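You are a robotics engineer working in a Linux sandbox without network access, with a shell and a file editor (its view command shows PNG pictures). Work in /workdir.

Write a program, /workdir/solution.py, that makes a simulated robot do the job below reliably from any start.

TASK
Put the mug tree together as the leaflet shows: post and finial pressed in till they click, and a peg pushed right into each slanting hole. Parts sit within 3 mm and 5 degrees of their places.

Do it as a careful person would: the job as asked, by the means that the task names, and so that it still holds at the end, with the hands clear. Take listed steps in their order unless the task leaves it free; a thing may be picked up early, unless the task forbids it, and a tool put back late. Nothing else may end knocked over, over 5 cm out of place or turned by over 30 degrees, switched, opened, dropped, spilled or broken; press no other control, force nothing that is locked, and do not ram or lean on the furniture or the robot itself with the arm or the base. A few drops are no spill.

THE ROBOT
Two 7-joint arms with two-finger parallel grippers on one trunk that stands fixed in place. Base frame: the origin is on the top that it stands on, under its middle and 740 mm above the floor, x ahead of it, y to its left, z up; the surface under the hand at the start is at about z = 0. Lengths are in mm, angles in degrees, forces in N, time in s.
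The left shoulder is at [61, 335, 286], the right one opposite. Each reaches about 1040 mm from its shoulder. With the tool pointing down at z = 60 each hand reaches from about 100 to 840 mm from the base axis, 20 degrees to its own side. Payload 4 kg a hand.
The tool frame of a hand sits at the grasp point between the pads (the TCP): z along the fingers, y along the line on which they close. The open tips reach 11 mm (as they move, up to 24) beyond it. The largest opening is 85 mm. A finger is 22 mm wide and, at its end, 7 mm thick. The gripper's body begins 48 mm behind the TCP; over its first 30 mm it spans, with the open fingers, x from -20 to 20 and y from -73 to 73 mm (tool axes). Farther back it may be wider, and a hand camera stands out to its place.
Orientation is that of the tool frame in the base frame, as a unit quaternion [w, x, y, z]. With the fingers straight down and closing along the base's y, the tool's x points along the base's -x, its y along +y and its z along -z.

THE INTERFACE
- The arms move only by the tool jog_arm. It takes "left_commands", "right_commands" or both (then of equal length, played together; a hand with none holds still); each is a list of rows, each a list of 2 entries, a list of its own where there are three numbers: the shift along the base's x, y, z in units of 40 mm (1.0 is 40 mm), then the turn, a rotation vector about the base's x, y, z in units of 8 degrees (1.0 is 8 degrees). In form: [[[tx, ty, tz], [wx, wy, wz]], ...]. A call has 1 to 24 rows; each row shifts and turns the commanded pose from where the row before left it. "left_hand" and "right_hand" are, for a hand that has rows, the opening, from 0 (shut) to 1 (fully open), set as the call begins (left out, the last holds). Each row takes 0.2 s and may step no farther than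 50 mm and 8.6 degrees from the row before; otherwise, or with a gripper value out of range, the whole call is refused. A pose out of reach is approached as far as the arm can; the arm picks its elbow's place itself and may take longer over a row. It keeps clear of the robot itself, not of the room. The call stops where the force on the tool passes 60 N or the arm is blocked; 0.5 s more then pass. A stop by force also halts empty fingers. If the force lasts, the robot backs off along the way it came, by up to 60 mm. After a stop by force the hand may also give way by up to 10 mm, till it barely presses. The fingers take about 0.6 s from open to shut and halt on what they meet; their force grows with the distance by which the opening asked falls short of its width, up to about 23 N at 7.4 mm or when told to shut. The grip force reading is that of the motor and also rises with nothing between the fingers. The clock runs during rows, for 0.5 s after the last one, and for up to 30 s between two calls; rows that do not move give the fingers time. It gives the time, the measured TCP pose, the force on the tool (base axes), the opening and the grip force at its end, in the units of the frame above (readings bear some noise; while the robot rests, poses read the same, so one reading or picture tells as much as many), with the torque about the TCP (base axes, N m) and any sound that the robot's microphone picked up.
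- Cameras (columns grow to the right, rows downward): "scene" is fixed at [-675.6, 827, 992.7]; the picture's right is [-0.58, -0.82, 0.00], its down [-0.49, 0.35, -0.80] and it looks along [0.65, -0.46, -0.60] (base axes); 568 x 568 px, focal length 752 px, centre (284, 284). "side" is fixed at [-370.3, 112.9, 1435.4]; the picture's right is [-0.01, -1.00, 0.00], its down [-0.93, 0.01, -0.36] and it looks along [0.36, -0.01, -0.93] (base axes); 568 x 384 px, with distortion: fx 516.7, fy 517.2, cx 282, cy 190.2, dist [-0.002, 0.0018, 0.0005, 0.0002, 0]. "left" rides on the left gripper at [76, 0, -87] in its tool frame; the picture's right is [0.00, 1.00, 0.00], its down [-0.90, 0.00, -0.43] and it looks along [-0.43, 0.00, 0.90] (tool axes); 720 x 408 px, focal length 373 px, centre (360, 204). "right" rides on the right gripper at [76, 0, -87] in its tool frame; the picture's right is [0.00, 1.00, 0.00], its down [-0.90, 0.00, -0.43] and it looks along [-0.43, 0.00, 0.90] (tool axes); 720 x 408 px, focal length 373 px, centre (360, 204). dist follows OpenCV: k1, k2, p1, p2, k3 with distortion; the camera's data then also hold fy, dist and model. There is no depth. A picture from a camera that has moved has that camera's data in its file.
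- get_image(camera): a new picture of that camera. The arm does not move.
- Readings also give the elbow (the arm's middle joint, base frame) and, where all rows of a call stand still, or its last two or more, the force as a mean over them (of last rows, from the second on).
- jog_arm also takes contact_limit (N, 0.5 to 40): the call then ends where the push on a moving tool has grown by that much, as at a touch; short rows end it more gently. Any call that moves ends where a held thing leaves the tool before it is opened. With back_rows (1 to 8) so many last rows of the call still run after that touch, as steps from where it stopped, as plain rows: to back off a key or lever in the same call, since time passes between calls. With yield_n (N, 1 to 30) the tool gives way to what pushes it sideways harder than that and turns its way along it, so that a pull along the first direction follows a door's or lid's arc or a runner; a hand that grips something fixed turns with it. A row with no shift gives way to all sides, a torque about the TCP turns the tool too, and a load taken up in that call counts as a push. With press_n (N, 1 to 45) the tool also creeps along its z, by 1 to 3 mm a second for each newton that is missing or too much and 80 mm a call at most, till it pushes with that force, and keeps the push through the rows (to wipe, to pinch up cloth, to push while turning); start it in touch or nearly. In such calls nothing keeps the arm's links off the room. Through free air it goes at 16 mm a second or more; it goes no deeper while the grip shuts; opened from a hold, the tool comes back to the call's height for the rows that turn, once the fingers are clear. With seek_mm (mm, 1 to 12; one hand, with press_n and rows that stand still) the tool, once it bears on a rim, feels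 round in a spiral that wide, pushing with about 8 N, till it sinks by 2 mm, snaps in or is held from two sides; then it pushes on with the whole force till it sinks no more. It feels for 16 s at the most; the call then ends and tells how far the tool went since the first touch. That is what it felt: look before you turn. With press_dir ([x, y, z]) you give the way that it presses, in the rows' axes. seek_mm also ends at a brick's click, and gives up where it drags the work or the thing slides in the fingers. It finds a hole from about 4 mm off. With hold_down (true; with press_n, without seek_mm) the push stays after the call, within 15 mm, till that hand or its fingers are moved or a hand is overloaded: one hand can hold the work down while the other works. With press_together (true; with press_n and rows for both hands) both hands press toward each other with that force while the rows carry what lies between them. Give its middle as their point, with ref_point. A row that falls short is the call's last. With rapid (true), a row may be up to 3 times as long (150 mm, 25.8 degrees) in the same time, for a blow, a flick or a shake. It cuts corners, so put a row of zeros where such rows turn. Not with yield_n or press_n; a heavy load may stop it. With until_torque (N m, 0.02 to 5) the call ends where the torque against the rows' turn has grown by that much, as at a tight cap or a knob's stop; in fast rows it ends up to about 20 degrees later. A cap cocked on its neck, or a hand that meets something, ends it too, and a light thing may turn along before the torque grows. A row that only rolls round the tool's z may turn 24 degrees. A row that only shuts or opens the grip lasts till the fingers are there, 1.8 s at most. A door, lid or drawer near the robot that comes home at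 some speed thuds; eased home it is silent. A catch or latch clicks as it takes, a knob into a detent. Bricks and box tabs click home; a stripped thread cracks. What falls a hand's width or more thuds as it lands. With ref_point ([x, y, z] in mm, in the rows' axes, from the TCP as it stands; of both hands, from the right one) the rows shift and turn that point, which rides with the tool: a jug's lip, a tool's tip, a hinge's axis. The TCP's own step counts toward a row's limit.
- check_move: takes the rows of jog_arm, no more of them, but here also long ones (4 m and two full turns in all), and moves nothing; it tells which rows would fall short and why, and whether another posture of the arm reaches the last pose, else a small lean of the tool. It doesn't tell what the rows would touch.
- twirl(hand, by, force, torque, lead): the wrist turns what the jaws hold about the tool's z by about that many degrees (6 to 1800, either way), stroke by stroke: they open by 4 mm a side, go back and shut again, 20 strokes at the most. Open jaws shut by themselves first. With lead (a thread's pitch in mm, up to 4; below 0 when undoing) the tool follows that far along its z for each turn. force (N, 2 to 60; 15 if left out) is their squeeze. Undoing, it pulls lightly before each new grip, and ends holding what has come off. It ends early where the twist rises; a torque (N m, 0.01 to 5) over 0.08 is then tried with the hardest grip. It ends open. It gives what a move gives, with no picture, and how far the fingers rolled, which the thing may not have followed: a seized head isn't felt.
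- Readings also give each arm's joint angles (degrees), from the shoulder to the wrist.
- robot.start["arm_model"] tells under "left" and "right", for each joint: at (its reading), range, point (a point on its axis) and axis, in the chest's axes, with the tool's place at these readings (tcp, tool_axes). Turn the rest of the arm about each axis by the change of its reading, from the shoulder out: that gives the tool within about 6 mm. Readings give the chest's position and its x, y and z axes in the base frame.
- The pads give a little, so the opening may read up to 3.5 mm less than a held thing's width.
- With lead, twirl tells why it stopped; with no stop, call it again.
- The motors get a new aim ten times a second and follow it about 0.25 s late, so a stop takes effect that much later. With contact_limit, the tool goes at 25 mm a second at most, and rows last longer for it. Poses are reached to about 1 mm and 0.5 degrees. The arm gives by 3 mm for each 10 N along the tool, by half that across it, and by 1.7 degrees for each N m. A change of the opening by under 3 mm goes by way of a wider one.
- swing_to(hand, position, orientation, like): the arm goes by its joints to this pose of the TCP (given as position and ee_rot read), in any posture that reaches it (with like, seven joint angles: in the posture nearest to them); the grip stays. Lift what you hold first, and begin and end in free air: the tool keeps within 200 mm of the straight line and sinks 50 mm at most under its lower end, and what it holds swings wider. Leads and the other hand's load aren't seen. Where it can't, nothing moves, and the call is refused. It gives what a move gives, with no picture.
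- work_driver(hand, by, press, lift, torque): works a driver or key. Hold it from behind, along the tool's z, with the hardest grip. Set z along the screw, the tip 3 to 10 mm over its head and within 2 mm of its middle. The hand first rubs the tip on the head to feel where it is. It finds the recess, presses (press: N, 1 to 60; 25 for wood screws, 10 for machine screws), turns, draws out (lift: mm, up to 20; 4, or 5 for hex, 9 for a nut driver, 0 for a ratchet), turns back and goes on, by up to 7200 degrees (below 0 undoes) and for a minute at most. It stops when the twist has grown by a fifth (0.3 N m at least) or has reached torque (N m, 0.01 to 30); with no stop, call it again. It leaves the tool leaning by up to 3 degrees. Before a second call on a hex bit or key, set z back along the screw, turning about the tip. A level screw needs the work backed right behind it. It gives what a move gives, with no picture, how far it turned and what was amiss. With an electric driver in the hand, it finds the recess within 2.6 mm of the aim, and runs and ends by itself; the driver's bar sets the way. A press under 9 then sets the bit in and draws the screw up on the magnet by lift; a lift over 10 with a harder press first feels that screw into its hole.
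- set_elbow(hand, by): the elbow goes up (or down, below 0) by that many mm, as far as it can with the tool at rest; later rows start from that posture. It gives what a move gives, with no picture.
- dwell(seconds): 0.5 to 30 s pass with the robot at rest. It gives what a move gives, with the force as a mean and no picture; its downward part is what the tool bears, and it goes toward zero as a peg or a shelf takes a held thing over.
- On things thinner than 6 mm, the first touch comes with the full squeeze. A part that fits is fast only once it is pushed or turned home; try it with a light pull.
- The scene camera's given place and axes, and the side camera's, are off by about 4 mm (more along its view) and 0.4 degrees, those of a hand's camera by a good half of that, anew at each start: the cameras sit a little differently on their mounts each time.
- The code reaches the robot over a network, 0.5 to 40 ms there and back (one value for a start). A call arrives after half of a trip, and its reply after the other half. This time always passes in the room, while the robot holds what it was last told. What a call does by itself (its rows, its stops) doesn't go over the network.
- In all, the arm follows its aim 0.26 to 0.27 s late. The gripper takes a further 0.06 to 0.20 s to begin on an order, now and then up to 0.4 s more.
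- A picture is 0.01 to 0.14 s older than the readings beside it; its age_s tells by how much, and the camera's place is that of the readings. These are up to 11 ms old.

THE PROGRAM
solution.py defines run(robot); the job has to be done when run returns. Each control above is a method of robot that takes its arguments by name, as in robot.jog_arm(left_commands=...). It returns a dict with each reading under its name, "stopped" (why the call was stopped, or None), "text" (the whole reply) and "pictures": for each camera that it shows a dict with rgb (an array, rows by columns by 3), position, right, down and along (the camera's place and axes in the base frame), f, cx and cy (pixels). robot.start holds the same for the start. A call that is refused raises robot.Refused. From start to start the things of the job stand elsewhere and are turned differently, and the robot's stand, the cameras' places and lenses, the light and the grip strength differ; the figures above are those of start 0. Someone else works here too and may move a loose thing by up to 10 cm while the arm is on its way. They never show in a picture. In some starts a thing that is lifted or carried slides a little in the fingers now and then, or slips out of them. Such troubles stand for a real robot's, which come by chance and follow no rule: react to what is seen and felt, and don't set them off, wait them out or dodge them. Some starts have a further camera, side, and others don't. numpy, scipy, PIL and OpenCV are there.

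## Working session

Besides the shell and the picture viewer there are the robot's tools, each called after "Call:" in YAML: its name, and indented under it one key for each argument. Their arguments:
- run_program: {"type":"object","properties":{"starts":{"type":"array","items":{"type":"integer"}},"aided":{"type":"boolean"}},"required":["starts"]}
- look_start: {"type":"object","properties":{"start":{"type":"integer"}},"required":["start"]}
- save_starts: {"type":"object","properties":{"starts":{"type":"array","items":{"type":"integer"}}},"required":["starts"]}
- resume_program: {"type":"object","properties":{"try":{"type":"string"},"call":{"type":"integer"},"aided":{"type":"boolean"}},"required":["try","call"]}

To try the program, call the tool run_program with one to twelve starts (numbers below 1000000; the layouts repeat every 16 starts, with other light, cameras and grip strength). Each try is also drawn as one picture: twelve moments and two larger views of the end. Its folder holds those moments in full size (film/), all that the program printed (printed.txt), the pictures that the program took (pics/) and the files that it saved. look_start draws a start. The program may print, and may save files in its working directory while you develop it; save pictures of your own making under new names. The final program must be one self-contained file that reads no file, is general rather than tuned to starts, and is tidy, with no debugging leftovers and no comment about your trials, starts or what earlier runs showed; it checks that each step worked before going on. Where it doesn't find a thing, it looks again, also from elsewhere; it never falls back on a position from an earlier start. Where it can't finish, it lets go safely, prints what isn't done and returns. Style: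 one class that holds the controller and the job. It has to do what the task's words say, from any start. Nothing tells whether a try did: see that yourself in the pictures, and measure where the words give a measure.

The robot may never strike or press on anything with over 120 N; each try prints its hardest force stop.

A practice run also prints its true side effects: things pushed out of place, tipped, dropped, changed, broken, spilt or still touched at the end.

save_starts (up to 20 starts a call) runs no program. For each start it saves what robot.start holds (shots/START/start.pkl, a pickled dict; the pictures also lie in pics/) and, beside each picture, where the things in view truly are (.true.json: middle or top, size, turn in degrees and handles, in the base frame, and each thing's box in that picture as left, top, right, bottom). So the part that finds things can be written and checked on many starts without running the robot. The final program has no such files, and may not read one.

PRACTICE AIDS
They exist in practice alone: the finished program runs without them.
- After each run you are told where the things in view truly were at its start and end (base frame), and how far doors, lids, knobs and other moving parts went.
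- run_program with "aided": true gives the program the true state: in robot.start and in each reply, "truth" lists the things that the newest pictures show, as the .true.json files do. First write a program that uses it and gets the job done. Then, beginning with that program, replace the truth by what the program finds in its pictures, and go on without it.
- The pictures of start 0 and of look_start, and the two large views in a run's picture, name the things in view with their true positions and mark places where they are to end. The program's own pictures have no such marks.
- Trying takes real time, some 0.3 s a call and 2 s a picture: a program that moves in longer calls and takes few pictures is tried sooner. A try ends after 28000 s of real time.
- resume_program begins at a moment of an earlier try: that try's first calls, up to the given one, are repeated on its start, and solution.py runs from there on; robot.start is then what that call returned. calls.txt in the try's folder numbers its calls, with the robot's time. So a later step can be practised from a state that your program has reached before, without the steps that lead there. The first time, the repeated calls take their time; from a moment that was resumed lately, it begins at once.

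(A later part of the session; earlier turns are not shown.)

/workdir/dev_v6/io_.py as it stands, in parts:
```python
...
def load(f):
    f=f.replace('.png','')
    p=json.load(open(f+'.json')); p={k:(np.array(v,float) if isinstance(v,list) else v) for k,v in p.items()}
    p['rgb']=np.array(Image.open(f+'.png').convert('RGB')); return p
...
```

```bash
cd /workdir && cat dev/t41.py dev/t42.py dev/t30.py dev/sum.py dev/ck.py dev/loop.py; grep -n "" runs/037_start67/calls.txt | sed -n 36,46p | cut -c1-400
```

```text
from rp import *
import re,ast
for run in sorted(glob.glob('/workdir/runs/036_start*')):
    r=None
    for l in open(run+'/log.txt'):
        if "meet the robot" in l:
            r=r or Replay(run,int(run.split('start')[1])%16); s,g=r.s,r.g
            n=int(l.split()[0]); h='left' if l.split()[2]=='l' else 'right'; p=ast.literal_eval(re.search(r't=\S+ (\[.*?\])',l)[1]); o=float(re.search(r' o (\S+)',l)[1])
            s.now=r.L[max(k for k in r.L if k<n)]['now']; T=s.tool(h); T[:3,3]=p; B=g['carry'](T,g['hand_balls'](o))
            d=g['cdist'](B[:,:3],s.balls['mast'][:,:3])-s.balls['mast'][:,3]-B[:,3:]; i,j=np.unravel_index(d.argmin(),d.shape)
            pl=s.solids['plate']; dp=(B[:,:3]@pl[:,:3].T-pl[:,3]).max(1)-B[:,3]
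            print(run[-2:],n,p,'mast',d.min().round(1),B[i].round(),s.balls['mast'][j].round(),'cyl',(np.hypot(*B[i,:2])-B[i,3]).round(1),'plate',dp.min().round(1),B[dp.argmin()].round())
from t30 import *
import re
cases=[(49,616),(49,770),(50,736),(51,935),(52,391),(52,540),(61,722),(59,893),(59,1253),(59,1576),(61,466)]
out=[]
for st,ck in cases:
    run=f'/workdir/runs/036_start{st}'; r,s,g=restore(run,st%16,ck); X,Y,Z,CELLS=g['X'],g['Y'],g['Z'],g['CELLS']
    L=open(run+'/log.txt').read().split('\n'); c=[i for i,l in enumerate(L) if l.startswith('> carry_out') and f'call {ck} ' in l][0]; step=L[c][12:L[c].index(' call')]
    k=[i for i,l in enumerate(L[:c]) if l.startswith('> survey')][-1]; lo=int(L[k].split()[3]); hi=[int(l.split()[3]) for l in L[k:] if l.startswith('> inspect')][0]
    keep=s.now; views=[r.view(n) for n in sorted(r.L) if lo<n<=hi]; s.missed=[]; s.balls['mast']=g['MugTree'](s.robot).balls['mast']
    h,gr=s.chart(views); s.set_relief(h)
    s.now=r.L[max(n for n in r.L if n<=lo+1 or n==min(r.L))]['now']
    for hd in g['HANDS']:
        tools=np.array([g['pose']((280,s.tree[1,3]+g['OUTWARD'][hd]*360,470),-Z,g['bearing'](a)) for a in range(0,360,45)]); i,j=s.postures(hd,tools); q=j[s.slack(hd,j).argmax()]; T=s.forward(s.arms[hd],q[None])[0][0]
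        x,y,z,w=Rotation.from_matrix(T[:3,:3]).as_quat(); s.now=dict(s.now); s.now.update({hd+'_position':T[:3,3],hd+'_ee_rot':[w,x,y,z],hd+'_joint angles':q,hd+'_opening':85})
    t=time.time(); plans=[p for hd in g['HANDS'] for n in s.loose if s.loose[n]['shape'] is g['STEPS'][step]['shape'] for p in s.plan_pick(hd,step,n,{})]; print(st,ck,step,'plans',sorted((round(float(p['cost']),1),p['name'],p['hand'][0],p['width'],int(np.degrees(np.arccos(-p['grasp'][2,2]))),round(float(p['frame'][2,1]),2),int(p['chances'])) for p in plans)[:3],f'{time.time()-t:.1f}s')
    im=cv2.cvtColor(cv2.resize(np.clip(255-s.relief[10:90,185:285,1]*6,0,255).astype(np.uint8)//2,None,fx=5,fy=5,interpolation=cv2.INTER_NEAREST),cv2.COLOR_GRAY2BGR)
    px=lambda p:(int(round(((p[1]+1150)/5-185+.5)*5)),int(round(((p[0]+100)/5-10+.5)*5)))
    for n,B in s.balls.items():
        for b in B[B[:,2]<45]: cv2.circle(im,px(b),int(b[3]),(0,255,0) if n in s.loose else (200,120,0))
    class Stop(Exception): pass
    def stb(hand,j,c,p):
        k=np.argmin(c); print('    ',hand,p,np.sort(c)[:3],np.isfinite(c).sum(),len(c))
        if np.isinf(c[k]): raise g['Failed']('none')
        return k
    def lead(hand,T,**k):
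        B=g['carry'](T,g['hand_balls'](0)); s.pts.append(B[B[:,2]<35]); s.tl=T
    s.swing_to_best=stb; s.grip=s.release=lambda *a:0; s.jog=s.lead=lead
    for n,p in s.loose.items():
        if p['shape'] is g['STEPS'][step]['shape'] and p['frame'][2,2]<0.95:
            s.pts=[]; t=time.time()
            try: s.shove(n)
            except g['Failed'] as e: print('    ',n,e); continue
            print('      tool z',s.tl[:3,2],f'{time.time()-t:.1f}s')
            for P,col in zip(s.pts,((0,0,255),(0,255,255))):
                for b in P: cv2.circle(im,px(b),int(b[3]),col)
    cv2.putText(im,f'{st} {ck}',(5,390),0,0.6,(255,255,255)); out.append(im)
out+=[out[0]*0]*(-len(out)%4)
cv2.imwrite('/tmp/a.png',np.vstack([np.hstack(out[i:i+4]) for i in range(0,len(out),4)]))
from rp import *
import sys
def restore(run,start,n):
    r=Replay(run,start); s,g=r.s,r.g
    d=pickle.load(gzip.open(f'{run}/ck{n}.gz','rb')); s.__dict__.update(d); s.relief=s.relief.astype(np.float32)
    for dd in (s.loose,s.held):
        for p in dd.values(): p['shape']=g[p['shape'].upper()]
    k=min(m for m in r.L if m>n); s.now=r.L[k]['now']
    return r,s,g
if __name__=='__main__':
  for run,st,n in (('/workdir/runs/030_start3',3,41),('/workdir/runs/030_start3',3,71),('/workdir/runs/030_start5',5,41),('/workdir/runs/030_start9',9,41)):
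    r,s,g=restore(run,st,n)
    name=[k for k in s.loose if k.startswith('post')][0]; F=s.loose[name]['frame']; print(run,n,F[:3,3].round(1),F[:3,2].round(3))
    frames=g['spun'](F,np.arange(0,360,6))
    for height,width,leans in g['POST']['grasps'][1:]:
        own=np.vstack([g['hand_balls'](width+9),g['hand_balls'](width)[:12]])
        for lean in leans:
            o=[]
            for back in (0,4,8,12,15,17.5):
                T=frames@g['grasp'](height,lean,back)
                room=s.room(g['carry'](T,own),np.vstack([s.stand_balls(h) for h in g['HANDS']]),[name]); o.append(f'{room.max():5.1f}')
            print('   ',height,lean,*o)
import sys,re,glob
for r in sorted(glob.glob(f'/workdir/runs/{sys.argv[1]}_start*')):
    L=open(r+'/log.txt').read().split('\n'); print('==',r.split('/')[-1], 'carry',sum(l.startswith('> carry_out') for l in L),'offer',sum(l.startswith('> offer') for l in L),'draw',sum(l.startswith('> draw_out') for l in L),'survey',sum(l.startswith('> survey') for l in L),'inspect',sum(l.startswith('> inspect') for l in L), [l[l.find(']')+1:][:36] for l in L if l.startswith('END')])
    last={}; cur=''
    for i,l in enumerate(L):
        if l.startswith('> '): cur=l
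        if l.startswith('FAILED') or l.startswith('Traceback'): print('  ',i,l[:150],'|',cur)
        if l.startswith('  judge'):
            m=re.match(r'  judge (.*?) (OK |BAD)(.*)',l); last[m[1]]=m[2]+m[3]
            if m[2]=='BAD' and len(sys.argv)>2: print('  ',i,l[8:130],'|',cur[:20])
    print('   final:',' | '.join(v[:3].strip()+' '+' '.join(re.findall(r'sag (\S+) aside (\S+)',v)[0])+' '+'/'.join((re.findall(r'tilt (\S+) roll (\S+)',v) or [()])[0]) for k,v in last.items() if 'peg' in k))
CHECK=True

# ---- a drop in every step; the fallen part is used first
_sw=Dev.swing; _of=Dev.offer; _ch=Dev.choose; _in=Dev.inspect; _sv=Dev.survey
def _swing(s,hand,path):
    if getattr(s,'cut',None) is None or hand not in s.held: return _sw(s,hand,path)
    d=np.append(0,np.cumsum(np.abs(np.diff(path,axis=0)).max(1))); at=s.cut*d[-1]; s.cut=None
    q=np.array([np.interp(at,d,c) for c in path.T])
    if at>3: _sw(s,hand,np.vstack([path[d<at-1],q]))
    log('DROP',s.step,s.carried(hand)[:3,3].round()); s.tries=0
    s.now=s.robot.jog_arm(**{hand+'_commands':[[[0,0,0],[0,0,0]]]*3,hand+'_hand':0.7}); s.ncall+=1
    s.grip(hand,0)
Dev.swing=_swing
def _offer(s,hand,step):
    s.dropped=getattr(s,'dropped',set())
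    if step not in s.dropped:
        s.dropped.add(step); s.cut=np.random.default_rng(int(abs(s.tree[0,3]*1000))+len(s.dropped)).random()
    return _of(s,hand,step)
Dev.offer=_offer
def _choose(s,step):
    s.tries=getattr(s,'tries',9)+1
    same={n:p for n,p in s.loose.items() if p['shape'] is STEPS[step]['shape'] and n not in STEPS}
    fallen=[n for n,p in same.items() if p['frame'][2,2]<0.95]; bad=s.__dict__.setdefault('bad',[])
    if s.tries==7:
        bad+=[s.centre(n) for n in fallen]; log('GIVEUP',step)
    fallen=[n for n in fallen if not any(np.linalg.norm(s.centre(n)-b)<25 for b in bad)]
    log('CHOOSE',step,s.tries,[(n,s.centre(n).round().tolist(),same[n]['frame'][:3,2].round(2).tolist()) for n in fallen])
    hide={n:s.loose.pop(n) for n,p in same.items() if n not in fallen and (fallen or p['frame'][2,2]<0.95)} if step not in s.loose else {}
    if len(hide)==len(same) and step not in s.loose and s.tries>7 and (bad or s.tries>9):
        s.loose.update(hide)
        if step=='finial' or step=='post': raise ZeroDivisionError('lost')
        s.gone=True; STEPS.pop(step); PEG_STEPS.remove(step); raise Failed('skipped')
    try:
        P=_ch(s,step); p=P[0]; log('  plan',p['name'],p['hand'],p['width'],'lean',int(np.degrees(np.arccos(np.clip(-p['grasp'][2,2],-1,1)))),'tilt',round(p['frame'][2,1],2),'chances',p['chances'],'cost',round(p['cost'],1)); return P
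    finally: s.loose.update(hide)
Dev.choose=_choose
def _survey(s):
    s.nsv=getattr(s,'nsv',0)+1; s.skip=getattr(s,'tries',0)<3; _sv(s); s.skip=False
Dev.survey=_survey
Dev.inspect=lambda s: None if getattr(s,'skip',0) else _in(s)
36:36 77.9 s get_image
37:37 82.5 s swing_to
38:38 86.5 s swing_to
39:39 87.5 s dwell
40:40 87.5 s get_image
41:41 90.0 s swing_to
42:42 111.8 s jog_arm
43:43 117.3 s swing_to
44:44 122.7 s swing_to
45:45 124.0 s swing_to
46:46 125.0 s dwell
```

View /workdir/runs/037_start67/fit002.jpg

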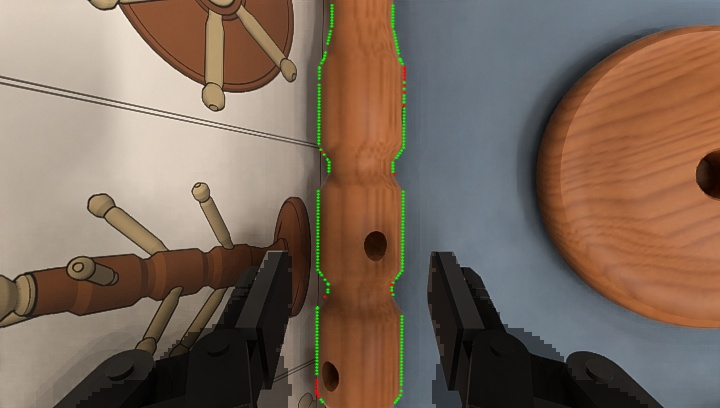

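```bash
cd /workdir && grep -n -E "stopped in row|  plan|CHOOSE|best .* take" runs/037_start67/log.txt | head -24 | cut -c1-220; ls runs/037_start67/pics | head -20; ls shots | head -40
```

```text
43:CHOOSE post 10 [('post 0', [349.0, 46.0, 22.0], [0.09, 1.0, -0.02])]
44:  plan post 0 right 38 lean 65 tilt 0.09 chances 2 cost 7.2
46:  best right take the post [7.17 7.89 8.17] 8 8
52:    49 jog_a r contact_limit=8.00 t=128.5 [350.1, 75.7, 42.7] F [0.2, -0.7, 0.2] o 47.2 q [77, 60, 30, 70, -10, 76, -148]  ["stopped in row 6 (right hand): the force on the tool changed by as much as was asked; the co
55:FAILED fetch stopped in row 6 (right hand): the force on the tool changed by as much as was asked; the commanded pose now lies on the row's line, as far along as the tool got
97:CHOOSE post 11 [('post 0', [352.0, 46.0, 21.0], [0.09, 1.0, -0.01])]
103:    92 jog_a l contact_limit=6.00 t=252.4 [361.8, 172.1, 47.3] F [-0.3, 1.7, 6.4] o 0.0 q [-93, -48, -138, 131, 36, 14, -67]  ["stopped in row 6 (left hand): the force on the tool changed by as much as was asked; the
106:FAILED shove stopped in row 6 (left hand): the force on the tool changed by as much as was asked; the commanded pose now lies on the row's line, as far along as the tool got
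142:CHOOSE post 12 [('post 0', [348.0, 43.0, 21.0], [0.11, 0.99, -0.02])]
143:  plan post 0 right 38 lean 75 tilt 0.09 chances 2 cost 8.8
145:  best right take the post [8.81 8.85 9.27] 32 32
150:    131 jog_a r contact_limit=8.00 t=338.3 [349.1, 63.6, 40.3] F [-0.2, -0.8, 0.4] o 47.2 q [78, 54, 31, 84, -14, 61, -144]  ["stopped in row 6 (right hand): the force on the tool changed by as much as was asked; the
153:FAILED fetch stopped in row 6 (right hand): the force on the tool changed by as much as was asked; the commanded pose now lies on the row's line, as far along as the tool got
189:CHOOSE post 13 [('post 0', [348.0, 43.0, 21.0], [0.11, 0.99, -0.02])]
232:CHOOSE post 14 [('post 0', [345.0, -59.0, 21.0], [0.05, 1.0, -0.01])]
233:  plan post 0 left 38 lean 85 tilt 0.0 chances 1 cost 7.7
235:  best left take the post [7.71 9.66 9.99] 14 14
240:    206 jog_a l contact_limit=8.00 t=495.1 [341.7, -96.5, 40.9] F [0.5, 0.4, 0.1] o 46.9 q [52, 43, -3, 98, -4, 34, 42]  ["stopped in row 6 (left hand): the force on the tool changed by as much as was asked; the comm
243:FAILED fetch stopped in row 6 (left hand): the force on the tool changed by as much as was asked; the commanded pose now lies on the row's line, as far along as the tool got
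278:CHOOSE post 15 [('post 0', [345.0, -59.0, 21.0], [0.05, 1.0, -0.02])]
328:CHOOSE post 16 [('post 0', [347.0, -27.0, 21.0], [0.08, 1.0, -0.02])]
329:  plan post 0 right 38 lean 75 tilt 0.09 chances 2 cost 10.4
331:  best right take the post [10.42 10.67 10.96] 62 62
337:    288 jog_a r contact_limit=8.00 t=689.9 [346.3, -6.5, 40.1] F [-0.4, -0.4, 0.8] o 47.3 q [78, 48, 35, 99, -16, 51, -135]  ["stopped in row 6 (right hand): the force on the tool changed by as much as was asked; the
000_left.json
000_left.png
000_right.json
000_right.png
000_scene.json
000_scene.png
000_side.json
000_side.png
008_left.json
008_left.png
013_right.json
013_right.png
018_left.json
018_left.png
022_left.json
022_left.png
028_left.json
028_left.png
032_left.json
032_left.png
0
1
10
11
12
13
14
15
2
3
4
5
6
7
8
9
```

```bash
cd /workdir && ls -d runs/034* runs/033* runs/032* runs/031* runs/030*; for r in runs/03[0-4]_start*; do s=${r##*start}; l=$((s%16)); if [ $l = 3 -o $l = 5 -o $l = 9 ]; then echo == $r; awk '/> fetch post/{f=1} f{print} /> offer/{if(f)exit}' $r/log.txt | grep -v -E "swing|best" | cut -c1-200 | head -24; fi; done
```

```text
runs/030_start3
runs/030_start5
runs/030_start9
runs/031_start1
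runs/031_start11
runs/031_start14
runs/031_start15
runs/031_start2
runs/031_start4
runs/032_start0
runs/033_start10
runs/033_start11
runs/033_start14
runs/033_start15
runs/033_start4
runs/033_start6
runs/033_start7
runs/033_start8
runs/034_start12
runs/034_start13
runs/034_start14
runs/034_start3
runs/034_start5
runs/034_start6
runs/034_start8
runs/034_start9
== runs/030_start3
> fetch post call 41 t=92.8
    42 jog_a l left_hand=0.55 t=109.1 [320.0, 415.1, 429.7] F [0.3, 0.3, 0.4] o 47.1 q [-21, -5, -2, 89, 0, 96, 109]  
FAILED fetch the left arm finds no way to take the post
< carry_out cpu 1.7
    43 jog_a l left_hand=1.00 t=110.3 [320.0, 415.1, 429.7] F [-0.1, 0.6, 0.3] o 85.2 q [-21, -5, -2, 89, 0, 96, 109]  
> survey call 43 t=110.3
  fit2 [46, 50, 53] foot [202.9  57.   -0.1] el 90.0 az -42.2 yaw -0.0 share 0.95/647 d [-2.06  1.96 -0.13  0.02  0.03 -0.  ] err [ 0.9  1.  -0.1] 0 14.0
  cand post [(1.39, [340.0, -71.0, 24.0], -0.0), (1.36, [340.0, -71.0, 24.0], -0.0), (0.82, [359.0, 169.0, 23.0], -0.0), (0.73, [357.0, 168.0, 28.0], 0.0)]
  cand peg [(1.2, [295.0, 203.0, 1.0], 1.0), (1.11, [240.0, 196.0, 1.0], 1.0), (1.07, [179.0, 244.0, 1.0], 1.0), (1.07, [289.0, 256.0, 1.0], 1.0), (1.05, [185.0, 191.0, 1.0], 1.0), (0.98, [-29.0, 584.
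  cand finial [(1.33, [124.0, -180.0, 9.0], 1.0), (0.92, [136.0, -154.0, 40.0], -0.1), (0.8, [111.0, -207.0, 23.0], 0.2), (0.77, [109.0, -206.0, 22.0], 0.2), (0.69, [133.0, -161.0, 29.0], -0.0), (0.53
< survey cpu 15.2
> carry_out post call 71 t=162.1
> fetch post call 71 t=162.1
    72 jog_a r right_hand=0.55 t=177.9 [320.2, -303.4, 430.2] F [0.1, 0.3, 0.8] o 47.1 q [6, -7, 1, 90, 0, 96, -6]  
  fit3 [77] post [339.9 -70.8  23.1] el -0.9 az 85.0 yaw 172.3 share 0.78/268 d [-0.59  0.59 -0.31  0.09 -0.01  0.12] err [0.4 0.8 1.3] 91 175.0
    78 jog_a r right_hand=0.55 t=192.0 [332.6, 88.1, 87.5] F [-0.7, 0.9, -0.4] o 47.1 q [52, 52, -34, 83, -132, -75, -18]  
    79 jog_a r t=192.8 [332.6, 88.1, 87.5] F [-0.7, 0.1, 0.3] o 47.1 q [52, 52, -34, 83, -132, -75, -18]  
    80 jog_a r contact_limit=8.00 t=195.5 [346.3, 73.0, 38.6] F [-2.5, 0.3, 3.5] o 47.1 q [50, 55, -32, 87, -129, -68, -20]  
    81 jog_a r contact_limit=8.00 t=196.2 [347.3, 71.5, 35.8] F [-2.0, 0.6, 1.7] o 47.1 q [50, 56, -32, 87, -129, -68, -20]  
    82 jog_a r contact_limit=8.00 t=197.0 [348.1, 70.5, 37.3] F [-0.7, 0.9, 0.3] o 47.1 q [50, 55, -32, 87, -129, -68, -20]  
    83 jog_a r contact_limit=8.00 t=197.7 [346.5, 72.7, 35.5] F [-0.4, 0.2, 0.4] o 47.1 q [50, 56, -32, 87, -129, -68, -20]  
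    84 jog_a r right_hand=0.00 t=199.3 [346.9, 72.9, 36.9] F [-1.1, -0.3, 0.9] o 37.7 q [50, 56, -32, 87, -129, -68, -20]  
    85 jog_a r t=200.8 [347.0, 72.4, 61.7] F [0.5, -0.4, -1.8] o 37.7 q [49, 53, -33, 86, -130, -70, -19]  
    86 jog_a r t=202.2 [347.0, 72.2, 106.9] F [0.4, 0.0, -1.6] o 37.7 q [49, 49, -34, 85, -133, -75, -16]  
== runs/030_start5
> fetch post call 41 t=86.5
    42 jog_a r right_hand=0.55 t=101.1 [320.0, -325.1, 429.6] F [1.2, -0.4, -0.5] o 47.0 q [4, -7, 3, 91, 0, 96, -46]  
  fit2 [46] post [ 157.9 -101.7   23.3] el -1.2 az 88.7 yaw 175.1 share 0.77/266 d [ 0.57  0.42  0.47 -0.16  0.    0.04] err [1.6 0.3 0.8] 91 0.0
    47 jog_a r right_hand=0.55 t=114.1 [139.3, 56.5, 86.4] F [-0.5, -0.1, -0.2] o 47.0 q [68, 46, -37, 99, 42, 71, 141]  
    48 jog_a r t=114.9 [139.9, 57.1, 87.4] F [0.0, -0.1, 0.4] o 47.0 q [68, 46, -37, 99, 42, 71, 142]  
    49 jog_a r contact_limit=8.00 t=117.7 [156.1, 42.0, 36.2] F [0.4, -0.3, 0.1] o 47.0 q [67, 50, -34, 103, 47, 64, 138]  
    50 jog_a r right_hand=0.00 t=119.4 [156.1, 42.5, 36.8] F [1.3, -1.9, 0.4] o 37.9 q [68, 51, -34, 103, 47, 64, 138]  
    51 jog_a r t=121.0 [155.8, 41.3, 59.9] F [0.0, 0.3, -1.3] o 37.9 q [66, 48, -36, 103, 45, 66, 140]  
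    52 jog_a r t=122.3 [156.3, 40.1, 106.4] F [0.7, -0.3, -1.7] o 37.9 q [65, 43, -39, 101, 42, 72, 143]  
  fit3 [54] post [ 159.4 -104.1   89.7] el -0.1 az 88.8 yaw 178.6 share 0.56/179 d [ 0.01 -0.83 -0.46  0.99 -1.54  0.7 ] err [ 0.8 -0.1  0.6] 91 0.0
> offer right post call 54 t=123.4
== runs/030_start9
> fetch post call 41 t=89.4
    42 jog_a r right_hand=0.55 t=105.9 [319.9, -324.5, 430.4] F [-0.4, -0.3, 0.4] o 47.0 q [1, -7, 0, 91, 0, 96, -46]  
  fit2 [46] post [277.9 -52.2  23.7] el -0.9 az 92.1 yaw -179.9 share 0.64/262 d [ 0.16  1.18  0.05 -0.02 -0.    0.01] err [-0.5  1.7  0.8] 91 2.0
    47 jog_a r right_hand=0.55 t=116.6 [243.4, 84.5, 87.7] F [-0.5, 0.1, -0.5] o 47.0 q [80, 35, -3, 111, -137, -39, -25]  
    48 jog_a r t=117.3 [242.5, 85.2, 87.5] F [-0.5, -0.1, -0.1] o 47.0 q [80, 35, -3, 110, -137, -39, -25]  
    49 jog_a r contact_limit=8.00 t=120.1 [266.0, 85.7, 38.1] F [-0.1, 0.1, 0.3] o 47.0 q [79, 42, 0, 111, -132, -32, -29]  
    50 jog_a r right_hand=0.00 t=121.8 [265.9, 85.7, 38.2] F [0.1, -1.0, 1.2] o 37.9 q [79, 42, 0, 111, -132, -32, -29]  
    51 jog_a r t=123.3 [267.7, 86.2, 62.3] F [-0.4, 0.3, -0.8] o 37.9 q [77, 38, -2, 111, -134, -35, -26]  
    52 jog_a r t=124.6 [266.2, 87.0, 109.8] F [0.0, 0.1, -1.1] o 37.9 q [76, 33, -4, 109, -139, -41, -19]  
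  fit3 [54] post [278.3 -51.3  93.4] el -0.8 az 91.6 yaw 179.8 share 0.46/197 d [-0.49 -0.46  1.09  0.67  0.35  0.39] err [-0.1  1.6  0.7] 91 2.0
> offer right post call 54 t=125.7
== runs/034_start3
> fetch post call 37 t=67.7
    38 jog_a r right_hand=0.55 t=90.1 [320.3, -305.4, 429.7] F [-0.4, -0.2, -0.1] o 47.3 q [5, -7, 0, 90, 0, 97, -50]  
  fit2 [41] post [339.2 -72.   23.9] el -1.7 az 83.9 yaw -8.0 share 0.51/261 d [ 1.67 -1.23 -0.8  -0.83  0.07 -0.94] err [ 2.  -0.7  0.4] 91 175.0
    42 jog_a r right_hand=0.55 t=96.3 [304.1, 72.4, 74.8] F [1.3, 0.7, 0.4] o 47.3 q [84, 44, -1, 109, 62, 50, -52]  
    43 jog_a r contact_limit=8.00 t=99.1 [340.3, 67.2, 35.8] F [-1.4, 0.8, 2.8] o 47.3 q [81, 49, 2, 110, 69, 44, -56]  
    44 jog_a r right_hand=0.00 t=100.5 [340.8, 66.7, 34.8] F [0.3, -0.8, -0.3] o 37.4 q [81, 49, 2, 110, 69, 44, -57]  
    45 jog_a r t=102.1 [340.6, 66.4, 59.0] F [-0.1, 0.5, -0.6] o 37.4 q [81, 46, 1, 110, 67, 46, -53]  
    46 jog_a r t=103.4 [341.0, 66.9, 104.6] F [-0.1, 0.7, -1.7] o 37.4 q [79, 40, -1, 109, 63, 50, -46]  
  fit3 [48] post [347.1 -72.4  87.2] el 1.4 az 87.3 yaw -1.3 share 0.40/196 d [-4.53  0.17 -3.81 -0.27  2.81  0.09] err [0.8 0.5 0. ] 91 174.0
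  fit4 [48] post [352.5 -73.4  84. ] el 2.7 az 89.1 yaw 1.9 share 0.39/194 d [ 1.3  -0.52  0.29  0.84  0.07  0.33] err [ 2.4 -0.6 -0.3] 91 174.0
  fit5 [48] post [351.3 -69.2  83.9] el 2.4 az 88.8 yaw 0.8 share 0.36/198 d [-2.96  0.82 -5.46 -1.48  7.46  0.99] err [ 1.8  3.7 -1. ] 91 174.0
  fit6 [48] post [339.7 -74.3 102.9] el -2.2 az 85.7 yaw -6.8 share 0.18/152 d [ 0.76 -0.11 -2.07  0.07  0.23 -2.27] err [-3.2 -1.7  8.3] 91 174.0
  fit7 [48] post [297.8 -71.   94.9] el -10.6 az 65.2 yaw -35.8 share 0.10/196 d [-3.33 -0.63  2.8   1.37 -3.36  1.43] err [ -4.7 -11.  -17.3] 91 174.0
  fit8 [48] post [342.3 -69.5 107.8] el -5.8 az 83.9 yaw -13.6 share 0.16/160 d [-4.96 -1.04  6.53  1.17  0.76  0.27] err [3.1 2.2 5.8] 91 174.0
  fit9 [48] post [295.  -73.9  96.3] el -12.4 az 63.8 yaw -37.7 share 0.10/206 d [ -2.6   -0.24   3.31   0.38 -10.47   1.21] err [ -5.3 -15.7 -19.3] 91 174.0
  fit10 [48] post [335.4 -71.8  73.6] el -3.2 az 81.5 yaw -11.4 share 0.02/183 d [ 0.04  0.74  0.06 -2.43  0.59 -0.52] err [  1.   -0.3 -23. ] 91 174.0
> offer right post call 48 t=104.4
== runs/034_start5
> fetch post call 41 t=83.1
    42 jog_a r right_hand=0.55 t=103.6 [319.8, -319.8, 429.8] F [0.4, -0.6, 0.1] o 47.1 q [2, -7, 0, 90, 0, 97, -47]  
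  fit2 [46] post [ 157.5 -101.7   23.4] el -1.1 az 88.7 yaw 175.2 share 0.78/267 d [ 0.29  0.33  0.5  -0.01  0.   -0.  ] err [1.2 0.2 1. ] 91 0.0
    47 jog_a r right_hand=0.55 t=116.7 [138.3, 57.3, 88.1] F [0.4, -0.1, -0.1] o 47.1 q [68, 46, -37, 98, 42, 71, 141]  
    48 jog_a r contact_limit=8.00 t=119.5 [155.1, 41.2, 37.3] F [0.5, 0.0, -0.9] o 47.1 q [67, 50, -35, 103, 47, 64, 137]  
    49 jog_a r right_hand=0.00 t=121.2 [154.7, 41.6, 37.7] F [0.5, -0.9, 0.3] o 37.6 q [67, 50, -35, 103, 47, 64, 138]  
    50 jog_a r t=122.8 [154.8, 41.9, 62.2] F [0.1, 0.0, -1.4] o 37.6 q [66, 48, -36, 102, 45, 67, 140]  
    51 jog_a r t=124.1 [155.3, 41.4, 107.8] F [-0.6, -0.2, -1.9] o 37.6 q [65, 43, -38, 101, 41, 72, 144]  
  fit3 [53] post [ 159.4 -102.5   91.3] el -0.4 az 89.0 yaw 177.7 share 0.54/175 d [ 0.99 -0.43 -1.78  0.64 -2.36  0.08] err [ 0.5 -0.5  0.4] 91 1.0
  fit4 [53] post [ 160.  -102.5   91.5] el -0.1 az 89.0 yaw 178.6 share 0.55/174 d [ 3.21  0.33  0.21 -0.2   2.68 -1.13] err [ 1.  -0.5  1.3] 91 1.0
  fit5 [53] post [ 158.3 -102.1   95.2] el -3.7 az 88.4 yaw 168.4 share 0.48/182 d [ 0.68 -0.9  -2.58  1.66  1.54  0.57] err [ 0.7 -0.4 -2.7] 91 1.0
  fit6 [53] post [ 160.4 -102.6   92.2] el -0.1 az 89.0 yaw 178.7 share 0.55/174 d [ 2.46  1.01  2.4  -0.66  5.82 -1.22] err [ 1.5 -0.6  2.1] 91 1.0
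  fit7 [53] post [160.4 -95.7  82.4] el -0.2 az 88.8 yaw 178.2 share 0.26/208 d [ 3.8  -0.99 -0.85  1.76 -2.54  2.88] err [ 1.9  6.2 -8. ] 91 1.0
  fit8 [53] post [ 160.7 -102.6   90.2] el 1.6 az 89.3 yaw -175.6 share 0.51/170 d [ 3.04  0.78  6.29 -0.32  7.38 -0.56] err [ 1.2 -0.6  3.5] 91 1.0
  fit9 [53] post [ 163.8 -106.3   67.5] el 2.7 az 89.5 yaw -174.5 share 0.24/231 d [  3.23   0.03   0.28  -0.15 -11.48   0.11] err [  3.9  -4.5 -16.9] 91 1.0
  fit10 [53] post [ 159.8 -101.2   71.7] el -2.7 az 86.5 yaw 171.3 share 0.18/239 d [ 0.65 -0.44 -5.3   1.6  -1.33 -0.83] err [  6.    0.5 -23.9] 91 1.0
> offer right post call 53 t=125.2
== runs/034_start9
> fetch post call 40 t=86.0
    41 jog_a r right_hand=0.55 t=108.9 [320.6, -324.9, 430.4] F [-0.7, 0.2, -0.9] o 47.3 q [3, -7, 2, 90, 0, 97, 134]  
  fit2 [45] post [277.4 -52.1  23.7] el -1.0 az 92.2 yaw 180.0 share 0.63/263 d [-0.44  1.16  0.27  0.11  0.    0.02] err [-1.1  1.8  0.7] 91 2.0
    46 jog_a r right_hand=0.55 t=116.2 [242.0, 85.2, 89.0] F [-0.3, 0.4, -0.8] o 47.3 q [56, 42, -39, 110, 64, 57, 138]  
    47 jog_a r contact_limit=8.00 t=119.0 [263.2, 84.7, 38.3] F [0.7, 0.2, 0.2] o 47.3 q [56, 48, -34, 110, 71, 52, 133]  
    48 jog_a r right_hand=0.00 t=120.7 [263.3, 84.9, 38.5] F [0.0, 0.2, 0.3] o 38.0 q [56, 48, -34, 110, 72, 52, 133]  
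    49 jog_a r t=122.2 [264.5, 86.0, 64.1] F [-0.2, 0.4, -2.1] o 38.0 q [55, 45, -36, 110, 68, 54, 137]  
    50 jog_a r t=123.5 [264.2, 85.7, 108.4] F [-1.5, -0.2, 0.2] o 38.0 q [53, 40, -40, 108, 62, 58, 143]  
  fit3 [52] post [277.8 -52.   92.2] el -0.8 az 92.1 yaw -179.9 share 0.50/201 d [ 0.75  0.47  0.74 -0.73 -0.09  0.09] err [0.4 1.9 0.4] 91 2.0
  fit4 [52] post [277.8 -52.   92.2] el -0.8 az 92.1 yaw -179.9 share 0.50/201 d [ 0.75  0.47  0.74 -0.73 -0.09  0.09] err [0.4 1.9 0.4] 91 2.0
  fit5 [52] post [277.5 -52.   91.1] el -0.9 az 92.0 yaw -179.8 share 0.48/201 d [ 0.08 -0.53 -4.31  1.04 -0.94  1.12] err [ 0.2  2.  -0.8] 91 2.0
  fit6 [52] post [278.3 -52.6  93.5] el -0.7 az 92.2 yaw -179.6 share 0.47/200 d [-1.65  1.81  6.47 -2.04  2.91 -0.27] err [0.7 1.3 2.1] 91 2.0
  fit7 [52] post [277.5 -51.8  91.1] el -1.0 az 92.0 yaw -179.8 share 0.50/202 d [ 0.73 -0.51 -4.99  1.17 -2.25  1.49] err [ 0.3  2.1 -1. ] 91 2.0
  fit8 [52] post [278.  -52.3  93.2] el -0.7 az 92.2 yaw -179.6 share 0.49/202 d [ 0.76  1.26  5.85 -0.91  5.62 -1.11] err [0.5 1.6 1.7] 91 2.0
  fit9 [52] post [277.7 -51.8  90.1] el -1.1 az 92.0 yaw -179.6 share 0.48/208 d [-0.3  -0.69 -9.8   1.68  0.22 -0.81] err [ 0.6  2.1 -2.1] 91 2.0
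  fit10 [52] post [282.7 -46.3  59.2] el 5.0 az 91.5 yaw -170.5 share 0.19/237 d [-0.13 -0.25 -0.37  0.86 -2.76 -0.25] err [  6.7   7.2 -20.4] 91 2.0
> offer right post call 52 t=124.6
```

```bash
cd /workdir && awk '/def plan_pick/{f=1} f{print} /def carried/{exit}' dev_v6/job.py; grep -n -A6 "def grasp" dev_v6/shapes.py; grep -n "grasps" dev_v6/shapes.py; python3 - <<'E'
import json,glob
for l in (3,5,9):
    fs=glob.glob(f'/workdir/shots/{l}/**/*.true.json',recursive=True)
    seen={}
    for f in fs:
        d=json.load(open(f)); T=d if isinstance(d,list) else d.get('things',d)
        for t in T: seen[(t['name'],tuple(t.get('centre',t.get('top',[]))))]=t
    print(l)
    for k,t in seen.items():
        if 'peg' not in k[0] or 'board' in k[0]: print('  ',{a:b for a,b in t.items() if a not in('box',)})
E
```

```text
    def plan_pick(self, hand, step):
        """Ways for a hand to take a part for a step, with their first postures and costs."""
        shape, plans, onward = STEPS[step]['shape'], [], {}
        names = [step] if step in self.loose else [name for name in self.loose.keys() - STEPS if self.loose[name]['shape'] is shape]
        partner = (self.elbow_room if step in self.loose else self.arm_balls)(self.other(hand))
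        for name, (rank, (height, width, leans)) in itertools.product(sorted(names), enumerate(shape['grasps'])):
            frame = self.loose[name]['frame']
            lying = frame[2, 2] < 0.4
            if rank and not lying:
                continue
            opening = width + (9 if lying else 20)
            own = np.vstack([hand_balls(opening), hand_balls(width)[:12]])
            frames = spun(frame, np.arange(0, 360, 6 if lying else FACET))
            for (k, lean), back in itertools.product(enumerate(leans), (0, 4, 8, 12, 15, 17.5, 19.5) if lying else (0,)):
                hold, lift = grasp(height, lean, back), LIFT * (Z if lying else frame[:3, 2]) * (name != step)
                tools = frames @ hold
                last = self.rolled(step, self.seat(step), frames) @ hold if name == step else shifted(tools, lift)
                joints, costs = self.rate(hand, np.stack([backed(tools), tools, last], 1), own, 1, [name], partner, give=6)
                if np.isfinite(costs.min()) and name != step and (rank, lean) not in onward:
                    onward[rank, lean] = self.rate_insertions(hand, step, hold, width, self.insertions(step, hold))[1].min()
                best = costs.argmin()
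                cost = costs[best] + 0.1 * k + back / 20 + 2 * (lying and not rank) + onward.get((rank, lean), 0)
                plans.append(dict(name=name, shape=shape, hand=hand, grasp=hold, width=width, opening=opening,
                                  frame=frames[best], lift=lift, joints=joints[best], cost=cost))
        return plans

    def fetch(self, step):
        """Take a part for a step with the hand that can best put it in; gives that hand."""
        plans = [plan for hand in HANDS for plan in self.plan_pick(hand, step)]
        if not any(np.isfinite(plan['cost']) for plan in plans):
            raise Failed(f'no loose part for the {step} is within sight and reach')
        first = min(plans, key=lambda plan: plan['cost'])
        hand = first['hand']
        plans = [plan for plan in plans if plan['hand'] == hand]
        self.grip(hand, first['opening'])
        plan = plans[self.swing_to_best(hand, *([plan[key] for plan in plans] for key in ('joints', 'cost')), f'take the {step}')]
        if plan['name'] == step:
            views = self.watch_hole(hand, step, plan['frame'] @ plan['grasp'], plan['opening'])
            self.locate_tree(views)
            frame = self.in_hole(views, step)
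        else:
            middle = rigid(at=carry(plan['frame'], plan['shape']['length'] / 2 * Z))
            (frame,), (share,) = self.fit(self.past_tree([self.look(hand)]),
                                          [body(plan['shape'], plan['frame'], middle, (3, 3, 0.7, 0.7, 0.7, 2))])
            frame = frame if share > 0.35 else None
        if frame is None:
            raise Failed(f"the {plan['shape']['name']} is not where it was")
        frame = pose(frame[:3, 3], frame[:3, 2], plan['frame'][:3, 0])
        self.take(hand, frame @ plan['grasp'], plan['width'], plan['opening'], plan['shape']['name'])
        hold = np.linalg.inv(frame) @ self.tool(hand)
        self.held[hand] = dict(plan, grasp=hold, taken=hold)
        self.forget(plan['name'])
        if plan['name'] != step:
            self.jog(hand, shifted(self.aim[hand], 0.35 * plan['lift']), step=5)
            self.jog(hand, shifted(self.aim[hand], 0.65 * plan['lift']), step=15)
            self.measure(hand, [self.look(hand)])
        return hand

    def take(self, hand, tool, width, opening, what):
        """Go in to a pose along the fingers, and close them there on something of this width."""
        try:
            self.jog(hand, backed(tool), **{hand + '_hand': opening / 85})
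            self.jog(hand, tool, step=10, contact_limit=8)
            if self.now['stopped']:
                self.shift(hand, -1.5 * tool[:3, 2])
            if abs(self.grip(hand, 0) - width + 1) > 4:
                raise Failed(f'the fingers missed the {what}')
        except Failed:
            self.release(hand, opening)
            raise

    def carried(self, hand):
11:def turned(name, wood, profile, grasps=()):
14:    Each of its grasps is a height, the width there and the angles by which the tool may lean from its axis."""
21:    shape = dict(name=name, wood=wood, profile=corners[1:-1].T, length=length, grasps=grasps, rims=np.zeros((0, 9)),
3
   {'name': 'mug tree foot', 'centre': [202.0, 56.0, 11.0], 'size': [132.0, 132.0, 22.0], 'yaw': 14.0, 'tilt': 0, 'foot_top_z': [0.0, 22.0]}
   {'name': 'mug tree post', 'centre': [350.0, 48.0, 20.0], 'size': [44.0, 44.0, 240.0], 'yaw': 175.0, 'tilt': 91, 'foot_top_z': [-5.0, 46.0]}
   {'name': 'maple finial', 'centre': [124.0, -179.0, 32.0], 'size': [28.0, 28.0, 47.0], 'yaw': -68.0, 'tilt': 0, 'foot_top_z': [8.0, 55.0]}
   {'name': 'leaflet', 'centre': [447.0, 570.0, 133.0], 'size': [420.0, 193.0, 265.0], 'yaw': -90.0, 'tilt': 0, 'foot_top_z': [0.0, 265.0]}
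   {'name': 'leaflet', 'centre': [471.0, 119.0, 133.0], 'size': [420.0, 193.0, 265.0], 'yaw': -96.0, 'tilt': 0, 'foot_top_z': [0.0, 265.0]}
   {'name': 'yellow pen blank', 'centre': [255.0, 420.0, 40.0], 'size': [20.0, 20.0, 44.0], 'yaw': -90.0, 'tilt': 0, 'foot_top_z': [18.0, 62.0]}
   {'name': 'end bushing', 'centre': [207.0, 420.0, 27.0], 'size': [16.0, 16.0, 18.0], 'yaw': -90.0, 'tilt': 180, 'foot_top_z': [18.0, 36.0]}
   {'name': 'post board', 'centre': [165.0, -163.0, 9.0], 'size': [90.0, 160.0, 18.0], 'yaw': -68.0, 'tilt': 0, 'foot_top_z': [0.0, 18.0]}
   {'name': 'right peg board', 'centre': [183.0, 420.0, 20.0], 'size': [60.0, 200.0, 40.0], 'yaw': -90.0, 'tilt': 0, 'foot_top_z': [0.0, 40.0]}
   {'name': 'black spacer', 'centre': [159.0, 420.0, 25.0], 'size': [15.0, 15.0, 14.0], 'yaw': -90.0, 'tilt': 0, 'foot_top_z': [18.0, 32.0]}
5
   {'name': 'mug tree foot', 'centre': [245.0, 37.0, 11.0], 'size': [132.0, 132.0, 22.0], 'yaw': 96.0, 'tilt': 0, 'foot_top_z': [0.0, 22.0]}
   {'name': 'mug tree post', 'centre': [159.0, 18.0, 20.0], 'size': [44.0, 44.0, 240.0], 'yaw': 0.0, 'tilt': 91, 'foot_top_z': [-12.0, 53.0]}
   {'name': 'maple finial', 'centre': [194.0, -158.0, 32.0], 'size': [28.0, 28.0, 47.0], 'yaw': -80.0, 'tilt': 0, 'foot_top_z': [8.0, 55.0]}
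   {'name': 'leaflet', 'centre': [457.0, 58.0, 133.0], 'size': [420.0, 193.0, 265.0], 'yaw': -93.0, 'tilt': 0, 'foot_top_z': [0.0, 265.0]}
   {'name': 'leaflet', 'centre': [447.0, 570.0, 133.0], 'size': [420.0, 193.0, 265.0], 'yaw': -90.0, 'tilt': 0, 'foot_top_z': [0.0, 265.0]}
   {'name': 'yellow pen blank', 'centre': [255.0, 420.0, 40.0], 'size': [20.0, 20.0, 44.0], 'yaw': -90.0, 'tilt': 0, 'foot_top_z': [18.0, 62.0]}
   {'name': 'post board', 'centre': [238.0, -149.0, 9.0], 'size': [90.0, 160.0, 18.0], 'yaw': -80.0, 'tilt': 0, 'foot_top_z': [0.0, 18.0]}
   {'name': 'end bushing', 'centre': [207.0, 420.0, 27.0], 'size': [16.0, 16.0, 18.0], 'yaw': -90.0, 'tilt': 180, 'foot_top_z': [18.0, 36.0]}
   {'name': 'knurled mandrel nut', 'centre': [198.0, 345.0, 8.0], 'size': [24.0, 24.0, 16.0], 'yaw': -90.0, 'tilt': 0, 'foot_top_z': [0.0, 16.0]}
   {'name': 'right peg board', 'centre': [183.0, 420.0, 20.0], 'size': [60.0, 200.0, 40.0], 'yaw': -90.0, 'tilt': 0, 'foot_top_z': [0.0, 40.0]}
9
   {'name': 'mug tree foot', 'centre': [128.0, 35.0, 11.0], 'size': [132.0, 132.0, 22.0], 'yaw': -91.0, 'tilt': 0, 'foot_top_z': [0.0, 22.0]}
   {'name': 'mug tree post', 'centre': [274.0, 66.0, 21.0], 'size': [44.0, 44.0, 240.0], 'yaw': 2.0, 'tilt': 91, 'foot_top_z': [-9.0, 50.0]}
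   {'name': 'maple finial', 'centre': [-1.0, -151.0, 24.0], 'size': [28.0, 28.0, 47.0], 'yaw': 111.0, 'tilt': 0, 'foot_top_z': [0.0, 47.0]}
   {'name': 'leaflet', 'centre': [391.0, 107.0, 133.0], 'size': [420.0, 193.0, 265.0], 'yaw': -90.0, 'tilt': 0, 'foot_top_z': [0.0, 265.0]}
   {'name': 'leaflet', 'centre': [447.0, 570.0, 133.0], 'size': [420.0, 193.0, 265.0], 'yaw': -90.0, 'tilt': 0, 'foot_top_z': [0.0, 265.0]}
   {'name': 'right peg board', 'centre': [183.0, 420.0, 20.0], 'size': [60.0, 200.0, 40.0], 'yaw': -90.0, 'tilt': 0, 'foot_top_z': [0.0, 40.0]}
   {'name': 'post board', 'centre': [151.0, -132.0, 9.0], 'size': [90.0, 160.0, 18.0], 'yaw': -82.0, 'tilt': 0, 'foot_top_z': [0.0, 18.0]}
   {'name': 'knurled mandrel nut', 'centre': [198.0, 345.0, 8.0], 'size': [24.0, 24.0, 16.0], 'yaw': -90.0, 'tilt': 0, 'foot_top_z': [0.0, 16.0]}
   {'name': 'purple pen blank', 'centre': [255.0, 720.0, 44.0], 'size': [20.0, 20.0, 52.0], 'yaw': -90.0, 'tilt': 0, 'foot_top_z': [18.0, 70.0]}
   {'name': 'nylon washer', 'centre': [111.0, 420.0, 29.0], 'size': [21.0, 21.0, 5.0], 'yaw': -90.0, 'tilt': 0, 'foot_top_z': [26.0, 31.0]}
```

```bash
cd /workdir && sed -n 195,256p runs/037_start76/log.txt | cut -c1-420
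```

```text
> offer left lower peg 1 call 136 t=286.2
  best left put in the lower peg 1 [1.09 1.18 1.19] 5 12
    137 swing l t=289.8 [293.8, 159.3, 174.2] F [-0.7, -0.1, -0.7] o 14.3 q [31, 28, -1, 104, -3, 76, 53]  
    138 swing l t=293.1 [303.0, 134.1, 204.9] F [-0.1, -0.6, -0.1] o 14.3 q [28, 26, -2, 100, -8, 79, 104]  
DROP lower peg 1 [250. 109. 157.]
   LOST 140 []
FAILED offer the peg has slipped out of the fingers
< carry_out cpu 6.4
    141 jog_a l left_hand=0.24 t=297.4 [303.1, 134.2, 204.8] F [0.2, 0.3, -0.8] o 20.1 q [28, 26, -2, 100, -8, 79, 104]  
  best left stand aside [0.78 0.84 0.84] 48 96
    142 swing l t=300.1 [319.3, 391.7, 430.4] F [-0.7, 0.4, -0.3] o 20.1 q [-12, -6, 1, 90, 0, 96, 103]  
    143 jog_a l left_hand=1.00 t=301.6 [320.4, 391.5, 430.1] F [0.1, 0.2, -0.1] o 85.3 q [-12, -6, 1, 90, 0, 96, 103]  
> survey call 143 t=301.6
  best left look over the table [-0.92 -0.85 -0.75] 137 250
    144 swing l t=304.9 [188.7, 138.5, 369.8] F [-0.7, 0.4, 0.3] o 85.3 q [37, -11, 0, 106, -14, 88, 143]  
  best left look over the table [-0.81 -0.68 -0.68] 158 250
    147 swing l t=311.5 [244.9, 113.2, 373.8] F [0.4, 0.2, 0.0] o 85.3 q [32, -3, -5, 98, -11, 87, 55]  
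    148 swing l t=316.7 [300.0, 85.7, 371.0] F [0.8, 1.1, -0.1] o 85.3 q [33, 5, -6, 90, -8, 86, -34]  
  best left look over the table [-0.7  -0.62 -0.54] 146 250
    151 swing l t=322.1 [311.4, 332.1, 386.4] F [0.3, -0.2, 1.0] o 85.3 q [67, -17, 74, 100, -8, 92, 13]  
  best left look over the table [-0.51 -0.4  -0.38] 150 250
    154 swing l t=328.1 [182.9, -52.9, 381.2] F [0.7, 0.1, 0.4] o 85.3 q [118, 19, 54, 78, -2, 92, -64]  
  best left stand aside [0.91 0.94 0.97] 48 96
    157 swing l t=332.6 [320.2, 391.6, 429.8] F [-0.5, -0.2, -0.9] o 85.3 q [63, -17, 54, 91, 14, 99, -53]  
  best right look over the table [-0.75 -0.56 -0.51] 158 250
    158 swing r t=335.4 [305.2, -196.0, 389.0] F [0.4, 0.4, 0.1] o 84.9 q [8, -5, -1, 99, -17, 88, -13]  
  best right look over the table [-0.15 -0.06  0.  ] 151 250
    161 swing r t=339.1 [274.5, -93.7, 392.7] F [-0.8, 0.6, -0.2] o 84.9 q [30, -3, -9, 94, -8, 84, -42] dq [-9.84  0.49 -9.14 -0.45 -0.58  0.31  0.96] 
  best right look over the table [-0.06 -0.01  0.03] 141 250
    164 swing r t=345.6 [225.7, -49.6, 372.9] F [0.7, 0.0, -0.5] o 84.9 q [37, 0, -15, 95, -7, 83, 41] dq [-10.41   0.29 -10.25  -0.37  -0.07   0.12   0.01] 
    165 swing r t=350.5 [166.1, -15.1, 351.5] F [0.7, -0.8, -0.7] o 84.9 q [56, 3, -10, 95, -6, 82, 123] dq [ -9.61   0.39 -10.5   -0.43   0.67   0.05  -1.07] 
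  best right look over the table [-0.07  0.11  0.21] 135 250
    168 swing r t=356.1 [200.1, -158.3, 408.2] F [0.3, 0.1, -0.6] o 84.9 q [30, -20, -5, 105, -11, 87, 54]  
    169 swing r t=360.3 [149.8, -240.8, 412.5] F [0.1, -0.1, 0.5] o 84.9 q [4, -44, 1, 114, -16, 92, -15]  
  best right stand aside [0.77 0.79 0.83] 48 96
    172 swing r t=363.9 [319.9, -328.6, 430.2] F [-0.6, -0.5, 0.0] o 84.9 q [1, -7, 1, 90, 0, 97, 0]  
  fit37 [146, 150, 153] tree [204.6  31.9   0.3] el 89.9 az -18.9 yaw 15.5 share 0.90/1331 d [ 0.12  1.95  0.28  0.03  0.05 -0.28] err [-1.3 -0.1  0.3] 0 -164.0
  cand peg [(1.36, [306.0, 188.0, 25.0], -0.0), (1.2, [306.0, 189.0, 25.0], -0.0), (1.08, [295.0, 277.0, 23.0], 0.1), (1.08, [168.0, 223.0, 0.0], 1.0), (1.04, [175.0, 170.0, 1.0], 1.0), (1.01, [277.0, 238.0, 0.0], 1.0), (0.99, [230.0, 177.0, -0.0], 1.0), (0.99, [295.0, 277.0, 24.0], 0.0)]
  cand finial [(1.32, [24.0, -145.0, 9.0], 1.0), (1.28, [23.0, -146.0, 6.0], 1.0), (0.86, [-1.0, -158.0, 25.0], 0.2), (0.84, [46.0, -131.0, 38.0], -0.1), (0.8, [-5.0, -149.0, 23.0], 0.2), (0.68, [40.0, -142.0, 26.0], -0.1), (0.46, [-27.0, 617.0, 8.0], 1.0), (0.45, [301.0, 250.0, 24.0], 0.1)]
< survey cpu 12.8
> carry_out lower peg 1 call 172 t=363.9
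> turn_tree call 172 t=363.9
  effort [1.62]
  effort [1.62 1.77 1.44 1.59  inf 1.95 2.45 2.03 1.8  2.08 1.62  inf]
> fetch lower peg 1 call 172 t=363.9
CHOOSE lower peg 1 1 [('peg 0', [301.0, 233.0, 25.0], [-0.12, 0.99, -0.0])]
  plan peg 0 left 16 lean 45 tilt -0.09 chances 2 cost 5.3
    173 jog_a l left_hand=0.29 t=379.1 [320.2, 391.5, 429.6] F [0.2, -0.1, -1.6] o 24.7 q [63, -17, 54, 91, 14, 99, -53]  
  best left take the lower peg 1 [5.26 5.7  5.99] 8 8
    174 swing l t=380.9 [320.2, 391.5, 429.6] F [0.5, -0.5, -0.1] o 24.7 q [63, -17, 54, 91, 14, 99, -53]  
    175 swing l t=385.9 [520.1, 755.6, 539.8] F [0.2, -0.7, -0.2] o 24.7 q [9, 5, 47, 101, 81, 14, -45]  
    176 swing l t=390.8 [233.8, 602.2, 162.1] F [-0.4, -0.6, 1.0] o 24.7 q [-50, 27, 33, 112, 149, -69, -37]  
    177 swing l t=392.0 [249.1, 587.5, 153.9] F [0.2, -0.1, -1.7] o 30.1 q [-49, 29, 30, 110, 150, -71, -34] dq [ -6.78 -10.69  29.83 -22.98  14.44 -20.94 -19.76] ['stopped (left hand): the force on the tool passed its limit at 73 N (the readings are from after the stop); the commanded pose is now the measured one']
FAILED fetch stopped (left hand): the force on the tool passed its limit at 73 N (the readings are from after the stop); the commanded pose is now the measured one
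< carry_out cpu 5.8
  best left stand aside [1.25 1.31 1.31] 48 96
    178 swing l t=397.1 [473.4, 839.0, 462.6] F [0.5, -0.3, -0.4] o 30.1 q [-32, 12, 15, 100, 75, 13, -32]  
    179 swing l t=402.0 [319.9, 391.3, 429.9] F [0.6, 0.6, 0.7] o 30.1 q [-15, -6, -1, 90, 0, 96, -31]  
    180 jog_a l left_hand=1.00 t=403.2 [319.9, 391.6, 430.0] F [0.5, 0.2, 1.0] o 85.1 q [-15, -6, -1, 90, 0, 96, -31]  
> survey call 180 t=403.2
  best left look over the table [-1.   -0.87 -0.85] 159 250
    181 swing l t=406.6 [275.3, 114.4, 379.2] F [-0.6, -0.1, -0.7] o 85.1 q [36, -4, -1, 98, -8, 83, -32]  
```

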